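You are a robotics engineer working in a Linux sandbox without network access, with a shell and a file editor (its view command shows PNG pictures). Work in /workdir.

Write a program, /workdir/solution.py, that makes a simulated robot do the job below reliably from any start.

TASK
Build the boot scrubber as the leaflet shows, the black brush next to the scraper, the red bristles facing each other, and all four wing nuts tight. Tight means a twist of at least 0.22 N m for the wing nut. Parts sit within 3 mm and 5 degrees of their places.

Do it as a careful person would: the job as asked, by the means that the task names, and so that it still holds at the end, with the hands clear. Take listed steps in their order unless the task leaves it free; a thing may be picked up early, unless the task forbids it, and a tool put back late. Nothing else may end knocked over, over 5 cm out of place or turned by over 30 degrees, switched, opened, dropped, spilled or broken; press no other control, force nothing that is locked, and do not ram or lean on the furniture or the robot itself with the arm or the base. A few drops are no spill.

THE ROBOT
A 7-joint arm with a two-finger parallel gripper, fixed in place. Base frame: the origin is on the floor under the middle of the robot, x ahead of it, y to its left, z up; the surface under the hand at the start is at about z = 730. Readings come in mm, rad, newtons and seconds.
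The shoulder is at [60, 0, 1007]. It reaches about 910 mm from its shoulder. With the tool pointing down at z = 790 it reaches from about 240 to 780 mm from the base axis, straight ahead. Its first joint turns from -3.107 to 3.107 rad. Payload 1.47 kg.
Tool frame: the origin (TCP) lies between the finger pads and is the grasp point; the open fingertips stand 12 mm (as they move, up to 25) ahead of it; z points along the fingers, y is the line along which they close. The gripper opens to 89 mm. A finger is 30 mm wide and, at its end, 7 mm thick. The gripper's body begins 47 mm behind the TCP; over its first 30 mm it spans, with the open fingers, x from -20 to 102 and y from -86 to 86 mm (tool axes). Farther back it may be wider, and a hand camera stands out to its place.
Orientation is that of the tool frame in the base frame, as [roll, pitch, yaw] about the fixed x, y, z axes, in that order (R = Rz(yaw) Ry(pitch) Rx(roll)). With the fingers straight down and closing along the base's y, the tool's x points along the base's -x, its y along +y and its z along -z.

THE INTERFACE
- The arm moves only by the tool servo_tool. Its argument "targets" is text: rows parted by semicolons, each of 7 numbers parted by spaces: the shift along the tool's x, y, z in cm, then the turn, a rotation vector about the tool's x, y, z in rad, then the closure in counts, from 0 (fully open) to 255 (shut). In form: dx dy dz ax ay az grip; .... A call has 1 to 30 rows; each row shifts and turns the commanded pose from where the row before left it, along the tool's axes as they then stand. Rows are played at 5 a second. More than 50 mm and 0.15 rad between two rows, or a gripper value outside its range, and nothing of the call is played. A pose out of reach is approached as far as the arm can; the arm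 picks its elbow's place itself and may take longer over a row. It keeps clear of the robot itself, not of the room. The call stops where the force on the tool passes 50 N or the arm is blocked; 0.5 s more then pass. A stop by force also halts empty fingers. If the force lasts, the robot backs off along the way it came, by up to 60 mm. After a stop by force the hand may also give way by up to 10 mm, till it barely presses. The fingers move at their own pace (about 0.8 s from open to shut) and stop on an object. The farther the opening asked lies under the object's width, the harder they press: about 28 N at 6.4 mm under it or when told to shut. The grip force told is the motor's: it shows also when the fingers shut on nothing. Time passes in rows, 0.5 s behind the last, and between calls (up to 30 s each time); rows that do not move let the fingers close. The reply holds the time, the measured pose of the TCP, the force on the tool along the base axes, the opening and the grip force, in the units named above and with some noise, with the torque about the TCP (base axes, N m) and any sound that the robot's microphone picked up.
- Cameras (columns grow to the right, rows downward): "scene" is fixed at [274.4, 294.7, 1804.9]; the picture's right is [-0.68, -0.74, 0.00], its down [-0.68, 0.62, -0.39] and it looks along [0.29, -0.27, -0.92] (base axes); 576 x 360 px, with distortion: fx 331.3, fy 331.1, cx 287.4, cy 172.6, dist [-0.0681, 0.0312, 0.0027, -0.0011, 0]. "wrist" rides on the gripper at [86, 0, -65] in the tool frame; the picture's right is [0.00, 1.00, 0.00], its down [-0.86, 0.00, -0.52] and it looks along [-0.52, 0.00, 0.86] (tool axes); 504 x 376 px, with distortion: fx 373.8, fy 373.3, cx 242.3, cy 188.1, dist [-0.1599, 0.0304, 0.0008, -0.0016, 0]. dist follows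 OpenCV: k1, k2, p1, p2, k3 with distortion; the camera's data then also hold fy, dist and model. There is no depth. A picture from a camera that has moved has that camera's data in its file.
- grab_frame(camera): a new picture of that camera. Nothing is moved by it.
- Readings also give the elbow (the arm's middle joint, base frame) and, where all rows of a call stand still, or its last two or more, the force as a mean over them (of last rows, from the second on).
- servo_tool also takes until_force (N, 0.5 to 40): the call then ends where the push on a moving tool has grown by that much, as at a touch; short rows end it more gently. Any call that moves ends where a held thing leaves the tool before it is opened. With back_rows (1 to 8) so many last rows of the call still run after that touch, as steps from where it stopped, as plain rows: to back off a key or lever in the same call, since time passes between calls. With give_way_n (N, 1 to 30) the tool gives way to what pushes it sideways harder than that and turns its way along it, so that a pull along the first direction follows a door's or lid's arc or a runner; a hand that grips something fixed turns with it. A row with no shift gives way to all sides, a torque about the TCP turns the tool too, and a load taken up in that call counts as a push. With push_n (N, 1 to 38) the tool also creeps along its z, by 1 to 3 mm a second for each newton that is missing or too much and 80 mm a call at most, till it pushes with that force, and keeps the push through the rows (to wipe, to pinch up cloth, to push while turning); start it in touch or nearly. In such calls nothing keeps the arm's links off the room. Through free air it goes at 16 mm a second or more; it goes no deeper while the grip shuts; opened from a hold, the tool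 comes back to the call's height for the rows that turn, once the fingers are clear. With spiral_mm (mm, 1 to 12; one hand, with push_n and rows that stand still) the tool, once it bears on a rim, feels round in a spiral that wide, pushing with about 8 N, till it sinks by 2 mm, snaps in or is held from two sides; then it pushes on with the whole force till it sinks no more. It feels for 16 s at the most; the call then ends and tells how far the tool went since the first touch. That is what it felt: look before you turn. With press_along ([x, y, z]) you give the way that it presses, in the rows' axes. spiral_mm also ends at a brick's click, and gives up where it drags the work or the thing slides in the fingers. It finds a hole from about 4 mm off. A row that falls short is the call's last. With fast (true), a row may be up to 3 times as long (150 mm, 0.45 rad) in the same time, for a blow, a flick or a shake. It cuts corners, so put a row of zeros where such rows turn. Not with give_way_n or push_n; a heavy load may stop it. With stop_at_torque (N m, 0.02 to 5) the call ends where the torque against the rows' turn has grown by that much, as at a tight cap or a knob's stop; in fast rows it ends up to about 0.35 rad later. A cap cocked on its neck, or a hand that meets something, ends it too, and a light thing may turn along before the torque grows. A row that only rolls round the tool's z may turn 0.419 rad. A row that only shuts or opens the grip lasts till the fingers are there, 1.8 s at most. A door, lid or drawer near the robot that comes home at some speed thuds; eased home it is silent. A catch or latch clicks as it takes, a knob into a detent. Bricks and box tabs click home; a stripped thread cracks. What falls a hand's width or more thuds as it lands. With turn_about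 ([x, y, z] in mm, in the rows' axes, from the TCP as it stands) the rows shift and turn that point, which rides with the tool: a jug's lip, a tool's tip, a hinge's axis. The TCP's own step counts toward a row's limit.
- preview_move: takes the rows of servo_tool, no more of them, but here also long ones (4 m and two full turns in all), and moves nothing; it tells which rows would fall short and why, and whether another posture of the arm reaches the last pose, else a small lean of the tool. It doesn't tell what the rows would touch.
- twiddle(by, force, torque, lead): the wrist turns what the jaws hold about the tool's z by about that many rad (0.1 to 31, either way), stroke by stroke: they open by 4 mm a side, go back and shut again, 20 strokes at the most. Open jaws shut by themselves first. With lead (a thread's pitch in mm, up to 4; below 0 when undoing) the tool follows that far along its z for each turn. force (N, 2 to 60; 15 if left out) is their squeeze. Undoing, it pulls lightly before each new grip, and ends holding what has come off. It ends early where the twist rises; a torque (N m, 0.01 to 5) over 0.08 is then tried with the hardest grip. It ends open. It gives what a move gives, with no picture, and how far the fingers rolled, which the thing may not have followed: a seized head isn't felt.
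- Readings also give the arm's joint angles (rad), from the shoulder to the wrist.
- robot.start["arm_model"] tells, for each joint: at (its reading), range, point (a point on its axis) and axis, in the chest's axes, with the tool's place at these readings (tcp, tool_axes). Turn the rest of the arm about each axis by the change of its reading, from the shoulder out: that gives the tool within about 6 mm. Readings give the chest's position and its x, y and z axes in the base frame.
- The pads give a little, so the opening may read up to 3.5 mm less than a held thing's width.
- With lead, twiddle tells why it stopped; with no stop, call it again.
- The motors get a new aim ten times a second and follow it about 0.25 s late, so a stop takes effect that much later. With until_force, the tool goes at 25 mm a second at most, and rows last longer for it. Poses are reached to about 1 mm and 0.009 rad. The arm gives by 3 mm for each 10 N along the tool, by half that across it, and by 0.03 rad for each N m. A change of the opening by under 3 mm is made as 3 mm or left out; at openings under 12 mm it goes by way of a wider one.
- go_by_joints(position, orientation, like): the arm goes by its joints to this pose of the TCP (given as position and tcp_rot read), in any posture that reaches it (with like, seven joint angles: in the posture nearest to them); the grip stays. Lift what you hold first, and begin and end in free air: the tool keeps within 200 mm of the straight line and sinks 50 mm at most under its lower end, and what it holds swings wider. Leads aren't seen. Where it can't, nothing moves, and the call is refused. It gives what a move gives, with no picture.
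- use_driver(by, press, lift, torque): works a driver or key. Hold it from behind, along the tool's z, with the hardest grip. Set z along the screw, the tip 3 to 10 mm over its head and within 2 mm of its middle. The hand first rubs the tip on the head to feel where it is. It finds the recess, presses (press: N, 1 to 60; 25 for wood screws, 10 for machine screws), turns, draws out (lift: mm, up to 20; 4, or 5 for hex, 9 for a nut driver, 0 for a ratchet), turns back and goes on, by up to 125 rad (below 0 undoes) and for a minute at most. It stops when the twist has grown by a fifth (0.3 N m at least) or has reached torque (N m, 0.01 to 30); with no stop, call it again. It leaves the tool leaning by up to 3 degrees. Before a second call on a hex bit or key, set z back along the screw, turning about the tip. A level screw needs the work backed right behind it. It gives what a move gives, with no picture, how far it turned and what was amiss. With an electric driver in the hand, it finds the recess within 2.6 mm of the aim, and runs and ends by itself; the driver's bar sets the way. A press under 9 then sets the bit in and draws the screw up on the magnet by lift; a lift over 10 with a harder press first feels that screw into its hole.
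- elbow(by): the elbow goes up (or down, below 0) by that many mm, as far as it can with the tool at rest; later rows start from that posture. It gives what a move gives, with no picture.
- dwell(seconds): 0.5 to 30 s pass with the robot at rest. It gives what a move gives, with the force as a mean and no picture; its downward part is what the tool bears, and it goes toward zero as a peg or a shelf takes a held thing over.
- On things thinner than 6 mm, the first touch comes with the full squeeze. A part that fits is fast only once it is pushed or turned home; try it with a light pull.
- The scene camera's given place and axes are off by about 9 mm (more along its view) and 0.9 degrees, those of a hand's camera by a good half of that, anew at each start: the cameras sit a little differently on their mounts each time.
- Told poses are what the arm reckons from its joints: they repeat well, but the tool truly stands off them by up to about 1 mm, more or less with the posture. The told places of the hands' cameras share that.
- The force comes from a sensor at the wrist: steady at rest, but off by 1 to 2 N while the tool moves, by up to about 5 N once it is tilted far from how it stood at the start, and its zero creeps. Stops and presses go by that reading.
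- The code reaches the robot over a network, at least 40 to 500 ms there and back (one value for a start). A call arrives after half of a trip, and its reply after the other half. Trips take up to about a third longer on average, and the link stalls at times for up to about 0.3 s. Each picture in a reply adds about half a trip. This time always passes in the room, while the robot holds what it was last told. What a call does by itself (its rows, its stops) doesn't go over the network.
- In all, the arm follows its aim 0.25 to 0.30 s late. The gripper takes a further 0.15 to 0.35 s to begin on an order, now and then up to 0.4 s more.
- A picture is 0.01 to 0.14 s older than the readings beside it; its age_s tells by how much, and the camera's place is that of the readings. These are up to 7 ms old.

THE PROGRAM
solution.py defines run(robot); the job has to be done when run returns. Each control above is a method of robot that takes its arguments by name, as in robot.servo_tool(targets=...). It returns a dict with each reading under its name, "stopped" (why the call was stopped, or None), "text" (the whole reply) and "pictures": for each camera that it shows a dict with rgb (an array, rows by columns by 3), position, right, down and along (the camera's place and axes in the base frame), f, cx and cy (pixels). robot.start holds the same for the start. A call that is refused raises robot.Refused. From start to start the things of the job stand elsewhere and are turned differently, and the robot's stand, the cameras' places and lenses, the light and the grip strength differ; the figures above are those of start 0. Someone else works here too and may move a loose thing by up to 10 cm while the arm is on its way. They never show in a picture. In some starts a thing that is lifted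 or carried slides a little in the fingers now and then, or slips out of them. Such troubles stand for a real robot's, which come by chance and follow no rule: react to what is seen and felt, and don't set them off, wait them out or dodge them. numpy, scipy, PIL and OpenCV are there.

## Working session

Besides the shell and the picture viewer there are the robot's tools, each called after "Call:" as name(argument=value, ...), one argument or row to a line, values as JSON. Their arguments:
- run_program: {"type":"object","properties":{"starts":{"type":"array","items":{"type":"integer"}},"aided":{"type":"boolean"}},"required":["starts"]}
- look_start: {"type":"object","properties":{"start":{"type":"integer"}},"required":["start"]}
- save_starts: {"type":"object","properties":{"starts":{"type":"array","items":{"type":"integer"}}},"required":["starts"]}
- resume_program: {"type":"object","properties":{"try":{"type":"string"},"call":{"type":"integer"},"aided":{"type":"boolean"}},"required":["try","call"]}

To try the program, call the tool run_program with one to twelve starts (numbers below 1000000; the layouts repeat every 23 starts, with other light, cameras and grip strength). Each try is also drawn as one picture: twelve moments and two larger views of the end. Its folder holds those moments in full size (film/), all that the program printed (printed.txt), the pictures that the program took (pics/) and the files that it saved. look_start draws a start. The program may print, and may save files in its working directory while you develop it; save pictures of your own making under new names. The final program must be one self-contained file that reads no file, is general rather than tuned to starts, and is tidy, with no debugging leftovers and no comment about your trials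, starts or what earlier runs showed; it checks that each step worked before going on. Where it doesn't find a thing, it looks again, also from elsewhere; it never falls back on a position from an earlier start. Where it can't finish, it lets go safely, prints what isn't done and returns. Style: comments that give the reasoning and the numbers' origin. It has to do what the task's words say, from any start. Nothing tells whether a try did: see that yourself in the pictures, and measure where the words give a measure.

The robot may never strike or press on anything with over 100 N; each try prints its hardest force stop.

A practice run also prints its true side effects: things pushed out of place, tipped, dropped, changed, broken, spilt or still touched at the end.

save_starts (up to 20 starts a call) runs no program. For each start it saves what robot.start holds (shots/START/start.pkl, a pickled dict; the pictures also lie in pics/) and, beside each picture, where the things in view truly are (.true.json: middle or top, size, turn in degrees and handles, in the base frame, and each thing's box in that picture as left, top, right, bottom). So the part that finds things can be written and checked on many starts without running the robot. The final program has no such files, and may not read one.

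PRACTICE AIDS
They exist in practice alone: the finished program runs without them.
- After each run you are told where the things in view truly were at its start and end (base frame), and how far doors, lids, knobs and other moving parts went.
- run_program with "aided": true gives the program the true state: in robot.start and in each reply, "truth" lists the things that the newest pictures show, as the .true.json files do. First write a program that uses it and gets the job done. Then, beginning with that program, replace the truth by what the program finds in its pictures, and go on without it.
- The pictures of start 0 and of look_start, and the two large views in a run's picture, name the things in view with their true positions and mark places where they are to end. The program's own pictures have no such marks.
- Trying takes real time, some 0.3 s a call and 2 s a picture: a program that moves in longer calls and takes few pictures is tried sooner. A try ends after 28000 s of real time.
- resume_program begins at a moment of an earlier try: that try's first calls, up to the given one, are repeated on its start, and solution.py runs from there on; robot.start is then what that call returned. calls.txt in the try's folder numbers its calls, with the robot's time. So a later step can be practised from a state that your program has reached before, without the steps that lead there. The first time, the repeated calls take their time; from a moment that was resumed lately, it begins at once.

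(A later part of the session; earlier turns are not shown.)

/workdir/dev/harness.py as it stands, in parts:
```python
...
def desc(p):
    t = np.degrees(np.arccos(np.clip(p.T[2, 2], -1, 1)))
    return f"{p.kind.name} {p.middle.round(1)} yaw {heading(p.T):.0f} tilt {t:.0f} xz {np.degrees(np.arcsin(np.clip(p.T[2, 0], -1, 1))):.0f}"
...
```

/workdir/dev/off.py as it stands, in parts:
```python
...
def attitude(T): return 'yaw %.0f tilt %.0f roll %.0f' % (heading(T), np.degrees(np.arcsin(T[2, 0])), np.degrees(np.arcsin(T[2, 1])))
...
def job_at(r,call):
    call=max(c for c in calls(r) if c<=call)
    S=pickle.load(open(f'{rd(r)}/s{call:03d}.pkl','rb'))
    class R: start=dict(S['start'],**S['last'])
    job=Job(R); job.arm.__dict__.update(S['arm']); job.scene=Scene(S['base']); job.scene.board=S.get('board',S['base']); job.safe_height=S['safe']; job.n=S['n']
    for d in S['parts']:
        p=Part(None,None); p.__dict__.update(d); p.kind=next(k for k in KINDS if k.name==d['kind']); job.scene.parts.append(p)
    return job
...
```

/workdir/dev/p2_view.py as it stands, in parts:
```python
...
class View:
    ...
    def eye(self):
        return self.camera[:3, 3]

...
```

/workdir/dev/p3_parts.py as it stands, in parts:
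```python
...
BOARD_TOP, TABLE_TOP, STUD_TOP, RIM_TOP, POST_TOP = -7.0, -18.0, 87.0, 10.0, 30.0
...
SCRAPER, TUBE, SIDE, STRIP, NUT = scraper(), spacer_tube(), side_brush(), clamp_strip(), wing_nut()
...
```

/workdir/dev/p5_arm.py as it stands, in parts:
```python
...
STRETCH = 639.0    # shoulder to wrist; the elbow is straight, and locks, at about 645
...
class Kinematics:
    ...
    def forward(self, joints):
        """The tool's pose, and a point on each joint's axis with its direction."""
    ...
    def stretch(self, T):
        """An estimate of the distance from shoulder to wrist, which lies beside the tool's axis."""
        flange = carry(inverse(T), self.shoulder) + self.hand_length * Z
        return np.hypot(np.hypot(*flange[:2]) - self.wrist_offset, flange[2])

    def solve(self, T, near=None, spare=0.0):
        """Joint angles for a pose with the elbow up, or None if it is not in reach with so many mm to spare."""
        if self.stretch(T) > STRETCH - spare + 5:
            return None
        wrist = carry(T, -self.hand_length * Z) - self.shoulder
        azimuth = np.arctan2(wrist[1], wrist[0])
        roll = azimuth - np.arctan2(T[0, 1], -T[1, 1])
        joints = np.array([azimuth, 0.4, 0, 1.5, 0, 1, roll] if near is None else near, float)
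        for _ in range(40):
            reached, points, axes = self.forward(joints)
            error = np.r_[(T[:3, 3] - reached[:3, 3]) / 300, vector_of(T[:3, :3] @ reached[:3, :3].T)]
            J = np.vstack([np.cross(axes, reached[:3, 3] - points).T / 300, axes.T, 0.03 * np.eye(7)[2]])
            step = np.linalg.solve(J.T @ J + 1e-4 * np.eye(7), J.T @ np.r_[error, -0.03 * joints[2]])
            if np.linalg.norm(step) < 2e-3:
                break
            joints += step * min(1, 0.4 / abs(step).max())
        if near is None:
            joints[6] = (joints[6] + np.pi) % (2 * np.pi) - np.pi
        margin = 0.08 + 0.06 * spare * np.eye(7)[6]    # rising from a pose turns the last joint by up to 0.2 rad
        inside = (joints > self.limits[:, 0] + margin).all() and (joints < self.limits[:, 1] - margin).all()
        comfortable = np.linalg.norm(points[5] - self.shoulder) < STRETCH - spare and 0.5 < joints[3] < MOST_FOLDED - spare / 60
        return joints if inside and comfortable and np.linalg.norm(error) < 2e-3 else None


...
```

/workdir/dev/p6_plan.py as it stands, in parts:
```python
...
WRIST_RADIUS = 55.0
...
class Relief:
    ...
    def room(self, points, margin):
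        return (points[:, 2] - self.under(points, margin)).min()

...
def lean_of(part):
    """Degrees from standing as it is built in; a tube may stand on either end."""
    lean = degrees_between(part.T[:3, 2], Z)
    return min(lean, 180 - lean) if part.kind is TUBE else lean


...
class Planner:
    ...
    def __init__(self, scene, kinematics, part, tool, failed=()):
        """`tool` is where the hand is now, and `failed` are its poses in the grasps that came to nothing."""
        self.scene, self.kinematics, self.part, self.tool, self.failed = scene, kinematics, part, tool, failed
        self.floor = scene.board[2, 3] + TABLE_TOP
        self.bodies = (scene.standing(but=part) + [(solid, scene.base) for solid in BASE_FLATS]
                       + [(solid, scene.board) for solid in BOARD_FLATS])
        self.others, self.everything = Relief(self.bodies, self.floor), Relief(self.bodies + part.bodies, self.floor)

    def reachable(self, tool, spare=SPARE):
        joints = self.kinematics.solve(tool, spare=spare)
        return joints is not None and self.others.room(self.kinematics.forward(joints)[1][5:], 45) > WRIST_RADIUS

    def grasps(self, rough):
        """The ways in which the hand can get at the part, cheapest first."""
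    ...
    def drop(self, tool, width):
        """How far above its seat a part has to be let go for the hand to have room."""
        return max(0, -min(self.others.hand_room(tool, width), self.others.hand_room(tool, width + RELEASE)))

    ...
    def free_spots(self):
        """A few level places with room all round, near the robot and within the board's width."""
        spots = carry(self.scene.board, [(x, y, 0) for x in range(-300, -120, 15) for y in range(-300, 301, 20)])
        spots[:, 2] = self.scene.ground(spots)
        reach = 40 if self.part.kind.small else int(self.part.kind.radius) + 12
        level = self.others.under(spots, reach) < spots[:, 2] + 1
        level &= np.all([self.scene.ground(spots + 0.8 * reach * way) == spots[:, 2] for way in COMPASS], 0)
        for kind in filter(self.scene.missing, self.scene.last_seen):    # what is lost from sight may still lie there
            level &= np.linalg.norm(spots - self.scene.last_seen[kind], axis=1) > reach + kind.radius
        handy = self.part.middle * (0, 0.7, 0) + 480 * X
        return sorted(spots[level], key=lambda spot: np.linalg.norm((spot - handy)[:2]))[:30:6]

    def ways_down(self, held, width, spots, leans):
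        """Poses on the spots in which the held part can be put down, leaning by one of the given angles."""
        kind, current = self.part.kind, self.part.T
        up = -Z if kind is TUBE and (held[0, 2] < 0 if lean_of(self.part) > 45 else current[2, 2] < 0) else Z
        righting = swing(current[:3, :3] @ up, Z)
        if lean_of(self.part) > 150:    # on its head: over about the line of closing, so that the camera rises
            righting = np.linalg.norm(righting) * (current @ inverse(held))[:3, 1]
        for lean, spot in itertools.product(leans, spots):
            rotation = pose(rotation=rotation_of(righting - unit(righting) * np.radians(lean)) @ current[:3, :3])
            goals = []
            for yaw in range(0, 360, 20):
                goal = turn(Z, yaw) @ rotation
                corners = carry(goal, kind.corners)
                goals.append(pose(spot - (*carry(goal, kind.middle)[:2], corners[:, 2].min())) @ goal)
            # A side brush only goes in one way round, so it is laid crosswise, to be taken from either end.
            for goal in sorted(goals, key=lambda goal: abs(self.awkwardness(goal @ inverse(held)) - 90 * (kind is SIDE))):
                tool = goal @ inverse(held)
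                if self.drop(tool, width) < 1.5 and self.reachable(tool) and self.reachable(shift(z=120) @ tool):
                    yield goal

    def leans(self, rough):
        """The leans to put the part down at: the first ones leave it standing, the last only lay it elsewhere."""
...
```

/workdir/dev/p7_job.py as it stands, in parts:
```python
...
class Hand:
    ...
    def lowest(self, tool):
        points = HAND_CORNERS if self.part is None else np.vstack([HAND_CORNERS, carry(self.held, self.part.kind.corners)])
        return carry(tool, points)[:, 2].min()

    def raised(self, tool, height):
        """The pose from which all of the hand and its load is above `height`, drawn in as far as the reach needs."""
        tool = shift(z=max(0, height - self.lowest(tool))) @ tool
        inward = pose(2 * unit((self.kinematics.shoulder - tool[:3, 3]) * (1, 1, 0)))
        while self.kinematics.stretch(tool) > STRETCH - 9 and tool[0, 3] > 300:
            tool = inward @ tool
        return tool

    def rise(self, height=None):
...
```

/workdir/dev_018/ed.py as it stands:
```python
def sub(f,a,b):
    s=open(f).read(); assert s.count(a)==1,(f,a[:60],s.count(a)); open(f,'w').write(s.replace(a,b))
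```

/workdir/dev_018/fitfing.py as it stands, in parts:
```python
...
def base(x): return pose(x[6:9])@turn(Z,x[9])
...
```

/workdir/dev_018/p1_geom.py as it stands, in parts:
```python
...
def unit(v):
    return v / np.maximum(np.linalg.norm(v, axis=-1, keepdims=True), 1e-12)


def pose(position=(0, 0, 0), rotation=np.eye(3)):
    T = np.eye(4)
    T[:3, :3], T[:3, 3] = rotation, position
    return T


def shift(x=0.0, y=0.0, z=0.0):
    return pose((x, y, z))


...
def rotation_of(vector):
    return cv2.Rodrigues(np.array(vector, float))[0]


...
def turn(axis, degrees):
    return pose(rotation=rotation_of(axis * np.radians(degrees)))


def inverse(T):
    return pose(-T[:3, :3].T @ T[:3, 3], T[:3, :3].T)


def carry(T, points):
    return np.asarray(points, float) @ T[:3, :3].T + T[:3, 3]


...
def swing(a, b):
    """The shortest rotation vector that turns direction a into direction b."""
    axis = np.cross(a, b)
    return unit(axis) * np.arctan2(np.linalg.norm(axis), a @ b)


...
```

```bash
cd /workdir/dev; cat > t2.py <<'EOF'
from off import *
for run,call in (('019_51',240),('019_65',205),('019_57',769)):
    job=job_at(run,call)
    part=[p for p in job.scene.parts if p.kind.small and not p.built_in and lean_of(p)>35]
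    for p in part:
        print(run,desc(p))
        P=Planner(job.scene,job.kinematics,p,job.arm.target)
        gs=P.grasps(False); spots=P.free_spots()
        print(np.round(spots))
        for g in gs[:2]:
            held=inverse(g.tool)@p.T
            print('  grasp',attitude(g.tool),g.cost)
            kind,current=p.kind,p.T
            up = -Z if kind is TUBE and (held[0, 2] < 0 if lean_of(p) > 45 else current[2, 2] < 0) else Z
            righting = swing(current[:3, :3] @ up, Z)
            lean=P.leans(False)[0][0]
            for spot in spots[:2]:
              rotation = pose(rotation=rotation_of(righting - unit(righting) * np.radians(lean)) @ current[:3, :3])
              for yaw in range(0,360,20):
                goal = turn(Z, yaw) @ rotation
                corners = carry(goal, kind.corners)
                goal=pose(spot - (*carry(goal, kind.middle)[:2], corners[:, 2].min())) @ goal
                tool=goal@inverse(held)
                j=job.kinematics.solve(tool,spare=0); j2=job.kinematics.solve(tool,spare=4)
                print('    ',spot.round(),attitude(tool),'drop %.1f'%P.drop(tool,g.width),'stretch %.0f'%job.kinematics.stretch(tool),None if j is None else j.round(2).tolist(),j2 is not None,P.reachable(tool),P.reachable(shift(z=120)@tool))
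            break
    break
EOF
python3 t2.py
```

```text
019_51 wing nut [ 529.7 -375.   750.2] yaw -121 tilt 89 xz 19 v [0.99 0.99]
[[ 449. -299.  731.]
 [ 434. -319.  731.]
 [ 419. -319.  731.]
 [ 389. -279.  731.]
 [ 389. -219.  731.]]
  grasp yaw -31 tilt 0 roll 0 30.0
     [ 449. -299.  731.] yaw -30 tilt -74 roll -0 drop 100.1 stretch 731 None False False False
     [ 449. -299.  731.] yaw -10 tilt -74 roll -0 drop 97.4 stretch 710 None False False False
     [ 449. -299.  731.] yaw 10 tilt -74 roll -0 drop 97.7 stretch 665 None False False False
     [ 449. -299.  731.] yaw 30 tilt -74 roll -0 drop 90.5 stretch 603 [-0.26, 1.23, -0.0, 1.11, -0.77, 1.88, -0.56] True False True
     [ 449. -299.  731.] yaw 50 tilt -74 roll -0 drop 90.5 stretch 528 [-0.19, 1.0, -0.0, 1.57, -0.98, 1.6, -0.49] True False True
     [ 449. -299.  731.] yaw 70 tilt -74 roll -0 drop 90.5 stretch 446 [-0.16, 0.83, -0.0, 1.93, -1.27, 1.39, -0.39] True False True
     [ 449. -299.  731.] yaw 90 tilt -74 roll -0 drop 90.5 stretch 368 [-0.17, 0.7, -0.0, 2.22, -1.66, 1.26, -0.24] True False True
     [ 449. -299.  731.] yaw 110 tilt -74 roll -0 drop 79.5 stretch 309 [-0.26, 0.61, -0.0, 2.44, -2.14, 1.24, -0.09] True False True
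     [ 449. -299.  731.] yaw 130 tilt -74 roll -0 drop 79.5 stretch 286 [-0.45, 0.56, 0.0, 2.6, -2.71, 1.31, 0.0] True False False
     [ 449. -299.  731.] yaw 150 tilt -74 roll -0 drop 79.5 stretch 286 None False False False
     [ 449. -299.  731.] yaw 170 tilt -74 roll -0 drop 79.5 stretch 296 [-1.0, 0.59, 0.0, 2.51, 2.32, 1.26, 0.03] True False True
     [ 449. -299.  731.] yaw -170 tilt -74 roll -0 drop 79.5 stretch 344 [-1.12, 0.66, 0.0, 2.3, 1.82, 1.24, 0.17] True False True
     [ 449. -299.  731.] yaw -150 tilt -74 roll -0 drop 79.5 stretch 418 [-1.15, 0.78, 0.0, 2.04, 1.4, 1.33, 0.33] True False True
     [ 449. -299.  731.] yaw -130 tilt -74 roll -0 drop 89.4 stretch 500 [-1.14, 0.93, 0.0, 1.7, 1.07, 1.52, 0.45] True False True
     [ 449. -299.  731.] yaw -110 tilt -74 roll -0 drop 95.1 stretch 578 [-1.08, 1.14, 0.0, 1.29, 0.84, 1.78, 0.53] True False True
     [ 449. -299.  731.] yaw -90 tilt -74 roll -0 drop 92.7 stretch 646 None False False True
     [ 449. -299.  731.] yaw -70 tilt -74 roll -0 drop 95.7 stretch 697 None False False False
     [ 449. -299.  731.] yaw -50 tilt -74 roll -0 drop 90.3 stretch 726 None False False False
     [ 434. -319.  731.] yaw -30 tilt -74 roll -0 drop 90.5 stretch 730 None False False False
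     [ 434. -319.  731.] yaw -10 tilt -74 roll -0 drop 94.3 stretch 705 None False False False
     [ 434. -319.  731.] yaw 10 tilt -74 roll -0 drop 91.8 stretch 658 None False False False
     [ 434. -319.  731.] yaw 30 tilt -74 roll -0 drop 94.8 stretch 594 [-0.3, 1.19, -0.0, 1.18, -0.8, 1.84, -0.55] True False True
     [ 434. -319.  731.] yaw 50 tilt -74 roll -0 drop 97.6 stretch 517 [-0.23, 0.97, -0.0, 1.63, -1.02, 1.56, -0.48] True False True
     [ 434. -319.  731.] yaw 70 tilt -74 roll -0 drop 97.8 stretch 435 [-0.21, 0.81, -0.0, 1.97, -1.32, 1.36, -0.37] True False True
     [ 434. -319.  731.] yaw 90 tilt -74 roll -0 drop 98.0 stretch 358 [-0.23, 0.68, -0.0, 2.25, -1.73, 1.25, -0.22] True False True
     [ 434. -319.  731.] yaw 110 tilt -74 roll -0 drop 79.5 stretch 303 [-0.33, 0.6, -0.0, 2.47, -2.22, 1.25, -0.07] True False True
     [ 434. -319.  731.] yaw 130 tilt -74 roll -0 drop 79.5 stretch 287 [-0.55, 0.56, 0.0, 2.61, -2.8, 1.32, 0.0] True False False
     [ 434. -319.  731.] yaw 150 tilt -74 roll -0 drop 79.5 stretch 287 [-0.85, 0.55, -0.0, 2.62, 2.83, 1.32, -0.01] True False False
     [ 434. -319.  731.] yaw 170 tilt -74 roll -0 drop 79.5 stretch 302 [-1.07, 0.59, 0.0, 2.48, 2.24, 1.25, 0.05] True False True
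     [ 434. -319.  731.] yaw -170 tilt -74 roll -0 drop 79.5 stretch 355 [-1.17, 0.68, 0.0, 2.26, 1.75, 1.25, 0.2] True False True
     [ 434. -319.  731.] yaw -150 tilt -74 roll -0 drop 79.5 stretch 431 [-1.2, 0.8, 0.0, 1.99, 1.34, 1.36, 0.35] True False True
     [ 434. -319.  731.] yaw -130 tilt -74 roll -0 drop 79.5 stretch 513 [-1.18, 0.96, 0.0, 1.65, 1.03, 1.55, 0.47] True False True
     [ 434. -319.  731.] yaw -110 tilt -74 roll -0 drop 89.0 stretch 590 [-1.12, 1.18, 0.0, 1.21, 0.81, 1.82, 0.54] True False True
     [ 434. -319.  731.] yaw -90 tilt -74 roll -0 drop 95.0 stretch 655 None False False False
     [ 434. -319.  731.] yaw -70 tilt -74 roll -0 drop 95.1 stretch 703 None False False False
     [ 434. -319.  731.] yaw -50 tilt -74 roll -0 drop 90.2 stretch 730 None False False False
019_51 wing nut [ 474.1 -233.1  737.5] yaw 63 tilt 119 xz -1 v 0.95
[[ 449. -159.  731.]
 [ 434. -139.  731.]
 [ 434. -119.  731.]
 [ 404. -159.  731.]
 [ 419. -219.  731.]]
  grasp yaw -17 tilt 0 roll 0 59.0
     [ 449. -159.  731.] yaw 119 tilt -73 roll -9 drop 127.8 stretch 736 None False False False
     [ 449. -159.  731.] yaw 139 tilt -73 roll -9 drop 167.6 stretch 727 None False False False
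     [ 449. -159.  731.] yaw 159 tilt -73 roll -9 drop 177.2 stretch 692 None False False False
     [ 449. -159.  731.] yaw 179 tilt -73 roll -9 drop 146.5 stretch 640 None False False False
     [ 449. -159.  731.] yaw -161 tilt -73 roll -9 drop 137.2 stretch 575 [0.15, 1.35, -0.0, 1.28, -0.96, 2.15, -0.6] True False False
     [ 449. -159.  731.] yaw -141 tilt -73 roll -9 drop 127.8 stretch 502 [0.24, 1.18, -0.0, 1.68, -1.13, 1.95, -0.43] True False True
     [ 449. -159.  731.] yaw -121 tilt -73 roll -9 drop 116.8 stretch 426 [0.31, 1.07, -0.0, 2.0, -1.35, 1.83, -0.24] True False True
     [ 449. -159.  731.] yaw -101 tilt -73 roll -9 drop 116.8 stretch 356 [0.33, 1.02, -0.0, 2.26, -1.62, 1.82, -0.02] True False True
     [ 449. -159.  731.] yaw -81 tilt -73 roll -9 drop 116.8 stretch 305 [0.27, 1.04, -0.0, 2.47, -1.96, 1.97, 0.19] True False False
     [ 449. -159.  731.] yaw -61 tilt -73 roll -9 drop 116.8 stretch 281 None False False False
     [ 449. -159.  731.] yaw -41 tilt -73 roll -9 drop 116.8 stretch 290 [-0.95, 1.07, -0.0, 2.55, 2.14, 2.11, -0.58] True False False
     [ 449. -159.  731.] yaw -21 tilt -73 roll -9 drop 116.8 stretch 331 [-1.09, 1.02, 0.0, 2.36, 1.75, 1.86, -0.41] True False True
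     [ 449. -159.  731.] yaw -1 tilt -73 roll -9 drop 116.8 stretch 394 [-1.1, 1.04, 0.0, 2.12, 1.45, 1.81, -0.18] True False True
     [ 449. -159.  731.] yaw 19 tilt -73 roll -9 drop 116.8 stretch 469 [-1.05, 1.12, 0.0, 1.82, 1.2, 1.89, 0.02] True False True
     [ 449. -159.  731.] yaw 39 tilt -73 roll -9 drop 116.8 stretch 544 [-0.97, 1.27, 0.0, 1.46, 1.01, 2.05, 0.19] True False True
     [ 449. -159.  731.] yaw 59 tilt -73 roll -9 drop 116.8 stretch 614 [-0.87, 1.49, 0.0, 0.98, 0.89, 2.31, 0.36] True False True
     [ 449. -159.  731.] yaw 79 tilt -73 roll -9 drop 122.7 stretch 672 None False False False
     [ 449. -159.  731.] yaw 99 tilt -73 roll -9 drop 127.8 stretch 715 None False False False
     [ 434. -139.  731.] yaw 119 tilt -73 roll -9 drop 133.6 stretch 715 None False False False
     [ 434. -139.  731.] yaw 139 tilt -73 roll -9 drop 159.2 stretch 709 None False False False
     [ 434. -139.  731.] yaw 159 tilt -73 roll -9 drop 178.8 stretch 678 None False False False
     [ 434. -139.  731.] yaw 179 tilt -73 roll -9 drop 132.7 stretch 629 [0.08, 1.57, -0.0, 0.82, -0.81, 2.42, -0.7] True False False
     [ 434. -139.  731.] yaw -161 tilt -73 roll -9 drop 138.8 stretch 566 [0.19, 1.32, -0.0, 1.34, -0.9, 2.14, -0.55] True False False
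     [ 434. -139.  731.] yaw -141 tilt -73 roll -9 drop 127.8 stretch 495 [0.29, 1.16, -0.0, 1.71, -1.07, 1.95, -0.41] True False True
     [ 434. -139.  731.] yaw -121 tilt -73 roll -9 drop 116.8 stretch 421 [0.37, 1.06, -0.0, 2.02, -1.28, 1.83, -0.22] True False True
     [ 434. -139.  731.] yaw -101 tilt -73 roll -9 drop 116.8 stretch 351 [0.41, 1.02, -0.0, 2.28, -1.54, 1.81, -0.01] True False True
     [ 434. -139.  731.] yaw -81 tilt -73 roll -9 drop 116.8 stretch 298 [0.38, 1.05, -0.0, 2.48, -1.84, 1.94, 0.22] True False False
     [ 434. -139.  731.] yaw -61 tilt -73 roll -9 drop 116.8 stretch 271 [0.09, 1.15, 0.0, 2.64, -2.36, 2.33, 0.28] True False False
     [ 434. -139.  731.] yaw -41 tilt -73 roll -9 drop 116.8 stretch 278 [-0.97, 1.11, -0.0, 2.58, 2.08, 2.14, -0.65] True False False
     [ 434. -139.  731.] yaw -21 tilt -73 roll -9 drop 116.8 stretch 315 [-1.11, 1.03, 0.0, 2.41, 1.71, 1.86, -0.47] True False False
     [ 434. -139.  731.] yaw -1 tilt -73 roll -9 drop 116.8 stretch 377 [-1.11, 1.03, 0.0, 2.19, 1.42, 1.8, -0.24] True False True
     [ 434. -139.  731.] yaw 19 tilt -73 roll -9 drop 116.8 stretch 449 [-1.06, 1.09, 0.0, 1.91, 1.18, 1.86, -0.04] True False True
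     [ 434. -139.  731.] yaw 39 tilt -73 roll -9 drop 116.8 stretch 523 [-0.97, 1.22, 0.0, 1.58, 0.99, 2.02, 0.13] True False True
     [ 434. -139.  731.] yaw 59 tilt -73 roll -9 drop 116.8 stretch 592 [-0.86, 1.4, 0.0, 1.17, 0.84, 2.24, 0.27] True False True
     [ 434. -139.  731.] yaw 79 tilt -73 roll -9 drop 119.3 stretch 650 None False False True
     [ 434. -139.  731.] yaw 99 tilt -73 roll -9 drop 125.5 stretch 693 None False False False
019_51 wing nut [ 525.8 -131.6  753. ] yaw -166 tilt 160 xz -4 v [0.86 0.86]
[[ 449.  -99.  731.]
 [ 434. -119.  731.]
 [ 434. -139.  731.]
 [ 419. -139.  731.]
 [ 404. -139.  731.]]
019_51 wing nut [ 441.7 -401.2  739.3] yaw -68 tilt 87 xz -1 v 0.92
[[ 449. -299.  731.]
 [ 449. -339.  731.]
 [ 404. -259.  731.]
 [ 434. -359.  731.]
 [ 389. -319.  731.]]
  grasp yaw 22 tilt 0 roll 0 30.0
     [ 449. -299.  731.] yaw 22 tilt -72 roll 0 drop 98.0 stretch 625 [-0.29, 1.33, -0.0, 0.9, -0.7, 1.99, -0.57] True False True
     [ 449. -299.  731.] yaw 42 tilt -72 roll 0 drop 86.7 stretch 554 [-0.21, 1.05, -0.0, 1.44, -0.88, 1.67, -0.52] True False True
     [ 449. -299.  731.] yaw 62 tilt -72 roll 0 drop 86.6 stretch 473 [-0.17, 0.86, -0.0, 1.82, -1.15, 1.43, -0.44] True False True
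     [ 449. -299.  731.] yaw 82 tilt -72 roll 0 drop 86.6 stretch 392 [-0.17, 0.72, -0.0, 2.13, -1.5, 1.27, -0.31] True False True
     [ 449. -299.  731.] yaw 102 tilt -72 roll 0 drop 75.6 stretch 323 [-0.22, 0.61, -0.0, 2.38, -1.95, 1.2, -0.15] True True True
     [ 449. -299.  731.] yaw 122 tilt -72 roll 0 drop 75.6 stretch 286 [-0.37, 0.54, -0.0, 2.56, -2.49, 1.23, -0.02] True True True
     [ 449. -299.  731.] yaw 142 tilt -72 roll 0 drop 75.6 stretch 285 None False False False
     [ 449. -299.  731.] yaw 162 tilt -72 roll 0 drop 75.6 stretch 285 [-0.92, 0.54, -0.0, 2.57, 2.53, 1.24, 0.02] True True False
     [ 449. -299.  731.] yaw -178 tilt -72 roll 0 drop 75.6 stretch 319 [-1.08, 0.6, 0.0, 2.39, 1.99, 1.2, 0.14] True True True
     [ 449. -299.  731.] yaw -158 tilt -72 roll 0 drop 75.6 stretch 386 [-1.14, 0.71, 0.0, 2.15, 1.53, 1.26, 0.3] True True True
     [ 449. -299.  731.] yaw -138 tilt -72 roll 0 drop 75.6 stretch 467 [-1.15, 0.85, 0.0, 1.85, 1.17, 1.42, 0.43] True True True
     [ 449. -299.  731.] yaw -118 tilt -72 roll 0 drop 75.6 stretch 548 [-1.1, 1.04, 0.0, 1.47, 0.9, 1.65, 0.51] True True True
     [ 449. -299.  731.] yaw -98 tilt -72 roll 0 drop 75.6 stretch 621 [-1.03, 1.3, 0.0, 0.95, 0.71, 1.96, 0.56] True True True
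     [ 449. -299.  731.] yaw -78 tilt -72 roll 0 drop 102.5 stretch 678 None False False False
     [ 449. -299.  731.] yaw -58 tilt -72 roll 0 drop 99.6 stretch 716 None False False False
     [ 449. -299.  731.] yaw -38 tilt -72 roll 0 drop 99.2 stretch 730 None False False False
     [ 449. -299.  731.] yaw -18 tilt -72 roll 0 drop 101.2 stretch 718 None False False False
     [ 449. -299.  731.] yaw 2 tilt -72 roll 0 drop 93.3 stretch 681 None False False False
     [ 449. -339.  731.] yaw 22 tilt -72 roll 0 drop 93.3 stretch 636 None False False True
     [ 449. -339.  731.] yaw 42 tilt -72 roll 0 drop 96.4 stretch 562 [-0.28, 1.08, -0.0, 1.39, -0.94, 1.65, -0.56] True False True
     [ 449. -339.  731.] yaw 62 tilt -72 roll 0 drop 91.8 stretch 479 [-0.25, 0.88, -0.0, 1.79, -1.21, 1.4, -0.46] True False True
     [ 449. -339.  731.] yaw 82 tilt -72 roll 0 drop 90.9 stretch 398 [-0.26, 0.73, -0.0, 2.1, -1.59, 1.24, -0.32] True False True
     [ 449. -339.  731.] yaw 102 tilt -72 roll 0 drop 94.1 stretch 334 [-0.34, 0.62, -0.0, 2.34, -2.06, 1.17, -0.16] True True True
     [ 449. -339.  731.] yaw 122 tilt -72 roll 0 drop 75.6 stretch 306 [-0.5, 0.56, -0.0, 2.51, -2.61, 1.2, -0.04] True True True
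     [ 449. -339.  731.] yaw 142 tilt -72 roll 0 drop 75.6 stretch 308 None False False False
     [ 449. -339.  731.] yaw 162 tilt -72 roll 0 drop 75.6 stretch 309 [-0.99, 0.57, 0.0, 2.47, 2.45, 1.19, 0.06] True True True
     [ 449. -339.  731.] yaw -178 tilt -72 roll 0 drop 75.6 stretch 350 [-1.13, 0.65, 0.0, 2.28, 1.91, 1.18, 0.21] True True True
     [ 449. -339.  731.] yaw -158 tilt -72 roll 0 drop 75.6 stretch 420 [-1.18, 0.77, 0.0, 2.02, 1.47, 1.28, 0.37] True True True
     [ 449. -339.  731.] yaw -138 tilt -72 roll 0 drop 75.6 stretch 503 [-1.18, 0.93, 0.0, 1.69, 1.13, 1.47, 0.5] True True True
     [ 449. -339.  731.] yaw -118 tilt -72 roll 0 drop 75.6 stretch 584 [-1.14, 1.15, 0.0, 1.25, 0.88, 1.74, 0.58] True True True
     [ 449. -339.  731.] yaw -98 tilt -72 roll 0 drop 75.6 stretch 655 None False False False
     [ 449. -339.  731.] yaw -78 tilt -72 roll 0 drop 86.7 stretch 710 None False False False
     [ 449. -339.  731.] yaw -58 tilt -72 roll 0 drop 89.2 stretch 745 None False False False
     [ 449. -339.  731.] yaw -38 tilt -72 roll 0 drop 102.8 stretch 754 None False False False
     [ 449. -339.  731.] yaw -18 tilt -72 roll 0 drop 102.8 stretch 737 None False False False
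     [ 449. -339.  731.] yaw 2 tilt -72 roll 0 drop 102.6 stretch 696 None False False False
019_51 spacer tube [449.4  21.1 740.5] yaw 130 tilt 90 xz 2 v [0.87 0.74]
[[449.  21. 731.]
 [434.  41. 731.]
 [434.  61. 731.]
 [419.  61. 731.]
 [404. -19. 731.]]
  grasp yaw 40 tilt -20 roll 0 2
     [449.  21. 731.] yaw 40 tilt 70 roll -0 drop 0.0 stretch 224 None False False False
     [449.  21. 731.] yaw 60 tilt 70 roll -0 drop 0.0 stretch 290 None False False True
     [449.  21. 731.] yaw 80 tilt 70 roll -0 drop 0.0 stretch 369 [-0.54, 0.61, 0.0, 2.24, 1.13, 1.33, -2.87] False False True
     [449.  21. 731.] yaw 100 tilt 70 roll -0 drop 9.4 stretch 446 [-0.48, 0.75, 0.0, 1.96, 0.86, 1.49, -2.8] False False True
     [449.  21. 731.] yaw 120 tilt 70 roll -0 drop 41.8 stretch 515 [-0.38, 0.89, 0.0, 1.67, 0.64, 1.69, -2.79] False False True
     [449.  21. 731.] yaw 140 tilt 70 roll -0 drop 56.0 stretch 569 [-0.26, 1.03, 0.0, 1.38, 0.44, 1.88, -2.83] False False False
     [449.  21. 731.] yaw 160 tilt 70 roll -0 drop 54.2 stretch 606 [-0.12, 1.16, 0.0, 1.12, 0.25, 2.06, -2.94] False False False
     [449.  21. 731.] yaw 180 tilt 70 roll -0 drop 76.4 stretch 622 None False False False
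     [449.  21. 731.] yaw -160 tilt 70 roll -0 drop 80.0 stretch 614 None False False False
     [449.  21. 731.] yaw -140 tilt 70 roll -0 drop 10.8 stretch 585 [0.32, 1.08, -0.0, 1.28, -0.38, 1.95, 2.86] False False False
     [449.  21. 731.] yaw -120 tilt 70 roll -0 drop 3.8 stretch 536 [0.44, 0.94, -0.0, 1.56, -0.56, 1.76, 2.8] False False True
     [449.  21. 731.] yaw -100 tilt 70 roll -0 drop 3.8 stretch 473 [0.55, 0.8, -0.0, 1.86, -0.77, 1.56, 2.79] False False True
     [449.  21. 731.] yaw -80 tilt 70 roll -0 drop 0.0 stretch 398 [0.63, 0.66, -0.0, 2.14, -1.02, 1.38, 2.83] False False True
     [449.  21. 731.] yaw -60 tilt 70 roll -0 drop 0.0 stretch 318 [0.67, 0.54, -0.0, 2.41, -1.35, 1.26, 2.94] False False True
     [449.  21. 731.] yaw -40 tilt 70 roll -0 drop 0.0 stretch 245 None False False False
     [449.  21. 731.] yaw -20 tilt 70 roll -0 drop 0.0 stretch 198 None False False False
     [449.  21. 731.] yaw -0 tilt 70 roll -0 drop 0.0 stretch 190 None False False False
     [449.  21. 731.] yaw 20 tilt 70 roll -0 drop 0.0 stretch 191 None False False False
     [434.  41. 731.] yaw 40 tilt 70 roll -0 drop 0.0 stretch 206 None False False False
     [434.  41. 731.] yaw 60 tilt 70 roll -0 drop 0.0 stretch 270 None False False False
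     [434.  41. 731.] yaw 80 tilt 70 roll -0 drop 0.0 stretch 347 [-0.51, 0.58, 0.0, 2.32, 1.17, 1.31, -2.9] False False True
     [434.  41. 731.] yaw 100 tilt 70 roll -0 drop 3.8 stretch 424 [-0.45, 0.7, 0.0, 2.05, 0.88, 1.46, -2.82] False False True
     [434.  41. 731.] yaw 120 tilt 70 roll -0 drop 31.1 stretch 494 [-0.35, 0.84, 0.0, 1.77, 0.66, 1.64, -2.8] False False True
     [434.  41. 731.] yaw 140 tilt 70 roll -0 drop 48.9 stretch 550 [-0.23, 0.97, 0.0, 1.5, 0.46, 1.82, -2.84] False False False
     [434.  41. 731.] yaw 160 tilt 70 roll -0 drop 74.7 stretch 589 [-0.09, 1.09, 0.0, 1.26, 0.27, 1.99, -2.93] False False False
     [434.  41. 731.] yaw 180 tilt 70 roll -0 drop 69.3 stretch 607 None False False False
     [434.  41. 731.] yaw -160 tilt 70 roll -0 drop 25.4 stretch 604 None False False False
     [434.  41. 731.] yaw -140 tilt 70 roll -0 drop 6.7 stretch 578 [0.36, 1.05, -0.0, 1.33, -0.34, 1.94, 2.9] False False False
     [434.  41. 731.] yaw -120 tilt 70 roll -0 drop 6.7 stretch 533 [0.49, 0.93, -0.0, 1.58, -0.52, 1.76, 2.82] False False True
     [434.  41. 731.] yaw -100 tilt 70 roll -0 drop 3.8 stretch 473 [0.6, 0.79, -0.0, 1.86, -0.73, 1.58, 2.8] False False True
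     [434.  41. 731.] yaw -80 tilt 70 roll -0 drop 0.0 stretch 400 [0.69, 0.66, -0.0, 2.14, -0.97, 1.4, 2.84] False False True
     [434.  41. 731.] yaw -60 tilt 70 roll -0 drop 0.0 stretch 322 [0.74, 0.54, -0.0, 2.4, -1.28, 1.27, 2.94] False False True
     [434.  41. 731.] yaw -40 tilt 70 roll -0 drop 0.0 stretch 247 None False False False
     [434.  41. 731.] yaw -20 tilt 70 roll -0 drop 0.0 stretch 193 None False False False
     [434.  41. 731.] yaw -0 tilt 70 roll -0 drop 0.0 stretch 178 None False False False
     [434.  41. 731.] yaw 20 tilt 70 roll -0 drop 0.0 stretch 179 None False False False
```

```bash
cd /workdir/dev; cat ed.py; cat > t2.py <<'EOF'
from ed import sub
sub('p5_arm.py','''        margin = 0.08 + 0.06 * spare * np.eye(7)[6]    # rising from a pose turns the last joint by up to 0.2 rad
''','''        margin = 0.08 + spare / 60
''')
sub('p5_arm.py','''    def solve(self, T, near=None, spare=0.0):''','''    def drawn_in(self, T):
        """The pose moved level towards the robot, as far as the reach needs."""
        inward = pose(2 * unit((self.shoulder - T[:3, 3]) * (1, 1, 0)))
        while self.stretch(T) > STRETCH - 9 and T[0, 3] > 300:
            T = inward @ T
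        return T

    def solve(self, T, near=None, spare=0.0):''')
sub('p7_job.py','''        tool = shift(z=max(0, height - self.lowest(tool))) @ tool
        inward = pose(2 * unit((self.kinematics.shoulder - tool[:3, 3]) * (1, 1, 0)))
        while self.kinematics.stretch(tool) > STRETCH - 9 and tool[0, 3] > 300:
            tool = inward @ tool
        return tool
''','''        return self.kinematics.drawn_in(shift(z=max(0, height - self.lowest(tool))) @ tool)
''')
sub('p6_plan.py','''        joints = self.kinematics.solve(tool, spare=spare)
        return joints is not None and self.others.room(self.kinematics.forward(joints)[1][5:], 45) > WRIST_RADIUS
''','''        """Whether the arm can take a pose, and rise from it: the last joint turns on the way, and may run out."""
        kinematics = self.kinematics
        joints = kinematics.solve(tool, spare=spare)
        if joints is None or self.others.room(kinematics.forward(joints)[1][5:], 45) < WRIST_RADIUS:
            return False
        above = kinematics.drawn_in(shift(z=max(40, self.scene.base[2, 3] + 160 - tool[2, 3])) @ tool)
        return kinematics.solve(above, joints, spare / 2) is not None
''')
sub('p6_plan.py''',' and self.reachable(tool) and self.reachable(shift(z=120) @ tool):',' and self.reachable(tool):')
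sub('p6_plan.py','''        handy = self.part.middle * (0, 0.7, 0) + 480 * X
        return sorted(spots[level], key=lambda spot: np.linalg.norm((spot - handy)[:2]))[:30:6]
''','''        handy, chosen = self.part.middle * (0, 0.7, 0) + 480 * X, []
        for spot in sorted(spots[level], key=lambda spot: np.linalg.norm((spot - handy)[:2])):
            if all(np.linalg.norm(spot - other) > 15 + 10 * len(chosen) for other in chosen):    # ever farther apart
                chosen.append(spot)
        return chosen
''')
sub('p6_plan.py','''        for lean, spot in itertools.product(leans, spots):
''','''        for lean, spot in itertools.product(leans, spots):
            if abs(lean - lean_of(self.part)) < 1 and np.linalg.norm((spot - self.origin)[:2]) < 45:
                continue    # that would change nothing
''')
sub('p6_plan.py','''        self.floor = scene.board[2, 3] + TABLE_TOP
''','''        self.floor, self.origin = scene.board[2, 3] + TABLE_TOP, part.middle
''')
EOF
python3 t2.py; cat dv.py | head -30
```

```text
def sub(f,a,b):
    s=open(f).read(); assert s.count(a)==1,(f,a[:60],s.count(a)); open(f,'w').write(s.replace(a,b))
import glob
for _f in sorted(glob.glob('/workdir/dev/p[1-9]_*.py')): exec(compile(open(_f).read(),_f,'exec'))
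import pickle,glob,re
np.set_printoptions(precision=2,suppress=True,linewidth=200)
MT=pickle.load(open('/workdir/dev/mounts.pkl','rb'))
def ld(run,n):
    f=glob.glob(f'/workdir/runs/{run}*')[0] if '_' not in run else f'/workdir/runs/{run}'
    d=pickle.load(open(f'{f}/{n}.pkl','rb')); m,bal,B=MT[f[-7:]]; v=View(d['pictures']['wrist'],d['pose'][2],m,bal); v.d=d; v.B=B@shift(z=5); return v
def fingers(w):
    t=23.63-55+np.sqrt(55**2-(w/2-8.92)**2); h=w/2
    return [b for s in(-1,1) for b in (box((-13.8,13.8),(s*h,s*(h+2)),(t-.6,t-42)),box((-15,15),(s*(h+2),s*(h+8)),(t,t-46)),box((-13,13),(s*(h+8),s*(h+14)),(t-15,t-70)))]
def dimfit(items,shape,D,free,reaches=(8,5,3,2,2),prior=np.ones(6)*1e-2,spacing=1.5):
    """items: [pose, views]; shape(D)-> list of (material,[corner arrays])"""
    for reach in reaches:
        C=[]
        for i,(T,V) in enumerate(items):
            for v in V:
                bl=[(f,v.tool) for f in fingers(v.opening)]
                for gi,(mat,cs) in enumerate(shape(D)):
                    sol=[Solid(c,spacing) for c in cs]; ids,P,N=outline(v,sol,T,bl)
                    if len(P)==0: continue
                    E,st=find_edges(v,mat,v.project(carry(T,P)),N,reach); k=st>(.12 if mat in('light','shade') else .35)
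                    if k.sum()<3: continue
                    ids=ids[k]; n0=np.cumsum([0]+[len(q.corners) for q in sol])
                    C.append((i,v,gi,np.array([n0[a]+sol[a].ends[0][b] for a,b in ids]),np.array([n0[a]+sol[a].ends[1][b] for a,b in ids]),np.array([sol[a].ends[2][b] for a,b in ids]),N[k],E[k]))
        nf=len(free) if reach<=5 else 0; z0=np.r_[[D[k] for k in free[:nf]],np.zeros(6*len(items))]
        def res(z):
            S=[np.vstack(cs) for m,cs in shape(dict(D,**dict(zip(free,z[:nf]))))]; Ts=[nudged(it[0],z[nf+6*i:nf+6*i+6]*[1,1,1,.03,.03,.03]) for i,it in enumerate(items)]
            return np.concatenate([((v.project(carry(Ts[i],S[g][a]+f*(S[g][b]-S[g][a])))-E)*N).sum(1) for i,v,g,a,b,f,N,E in C]+[(z[:nf]-z0[:nf])*.3,z[nf:]*np.tile(prior,len(items))])
        r=least_squares(res,z0,loss='cauchy',f_scale=reach/5,max_nfev=15); z=r.x; D.update(zip(free,z[:nf]))
```

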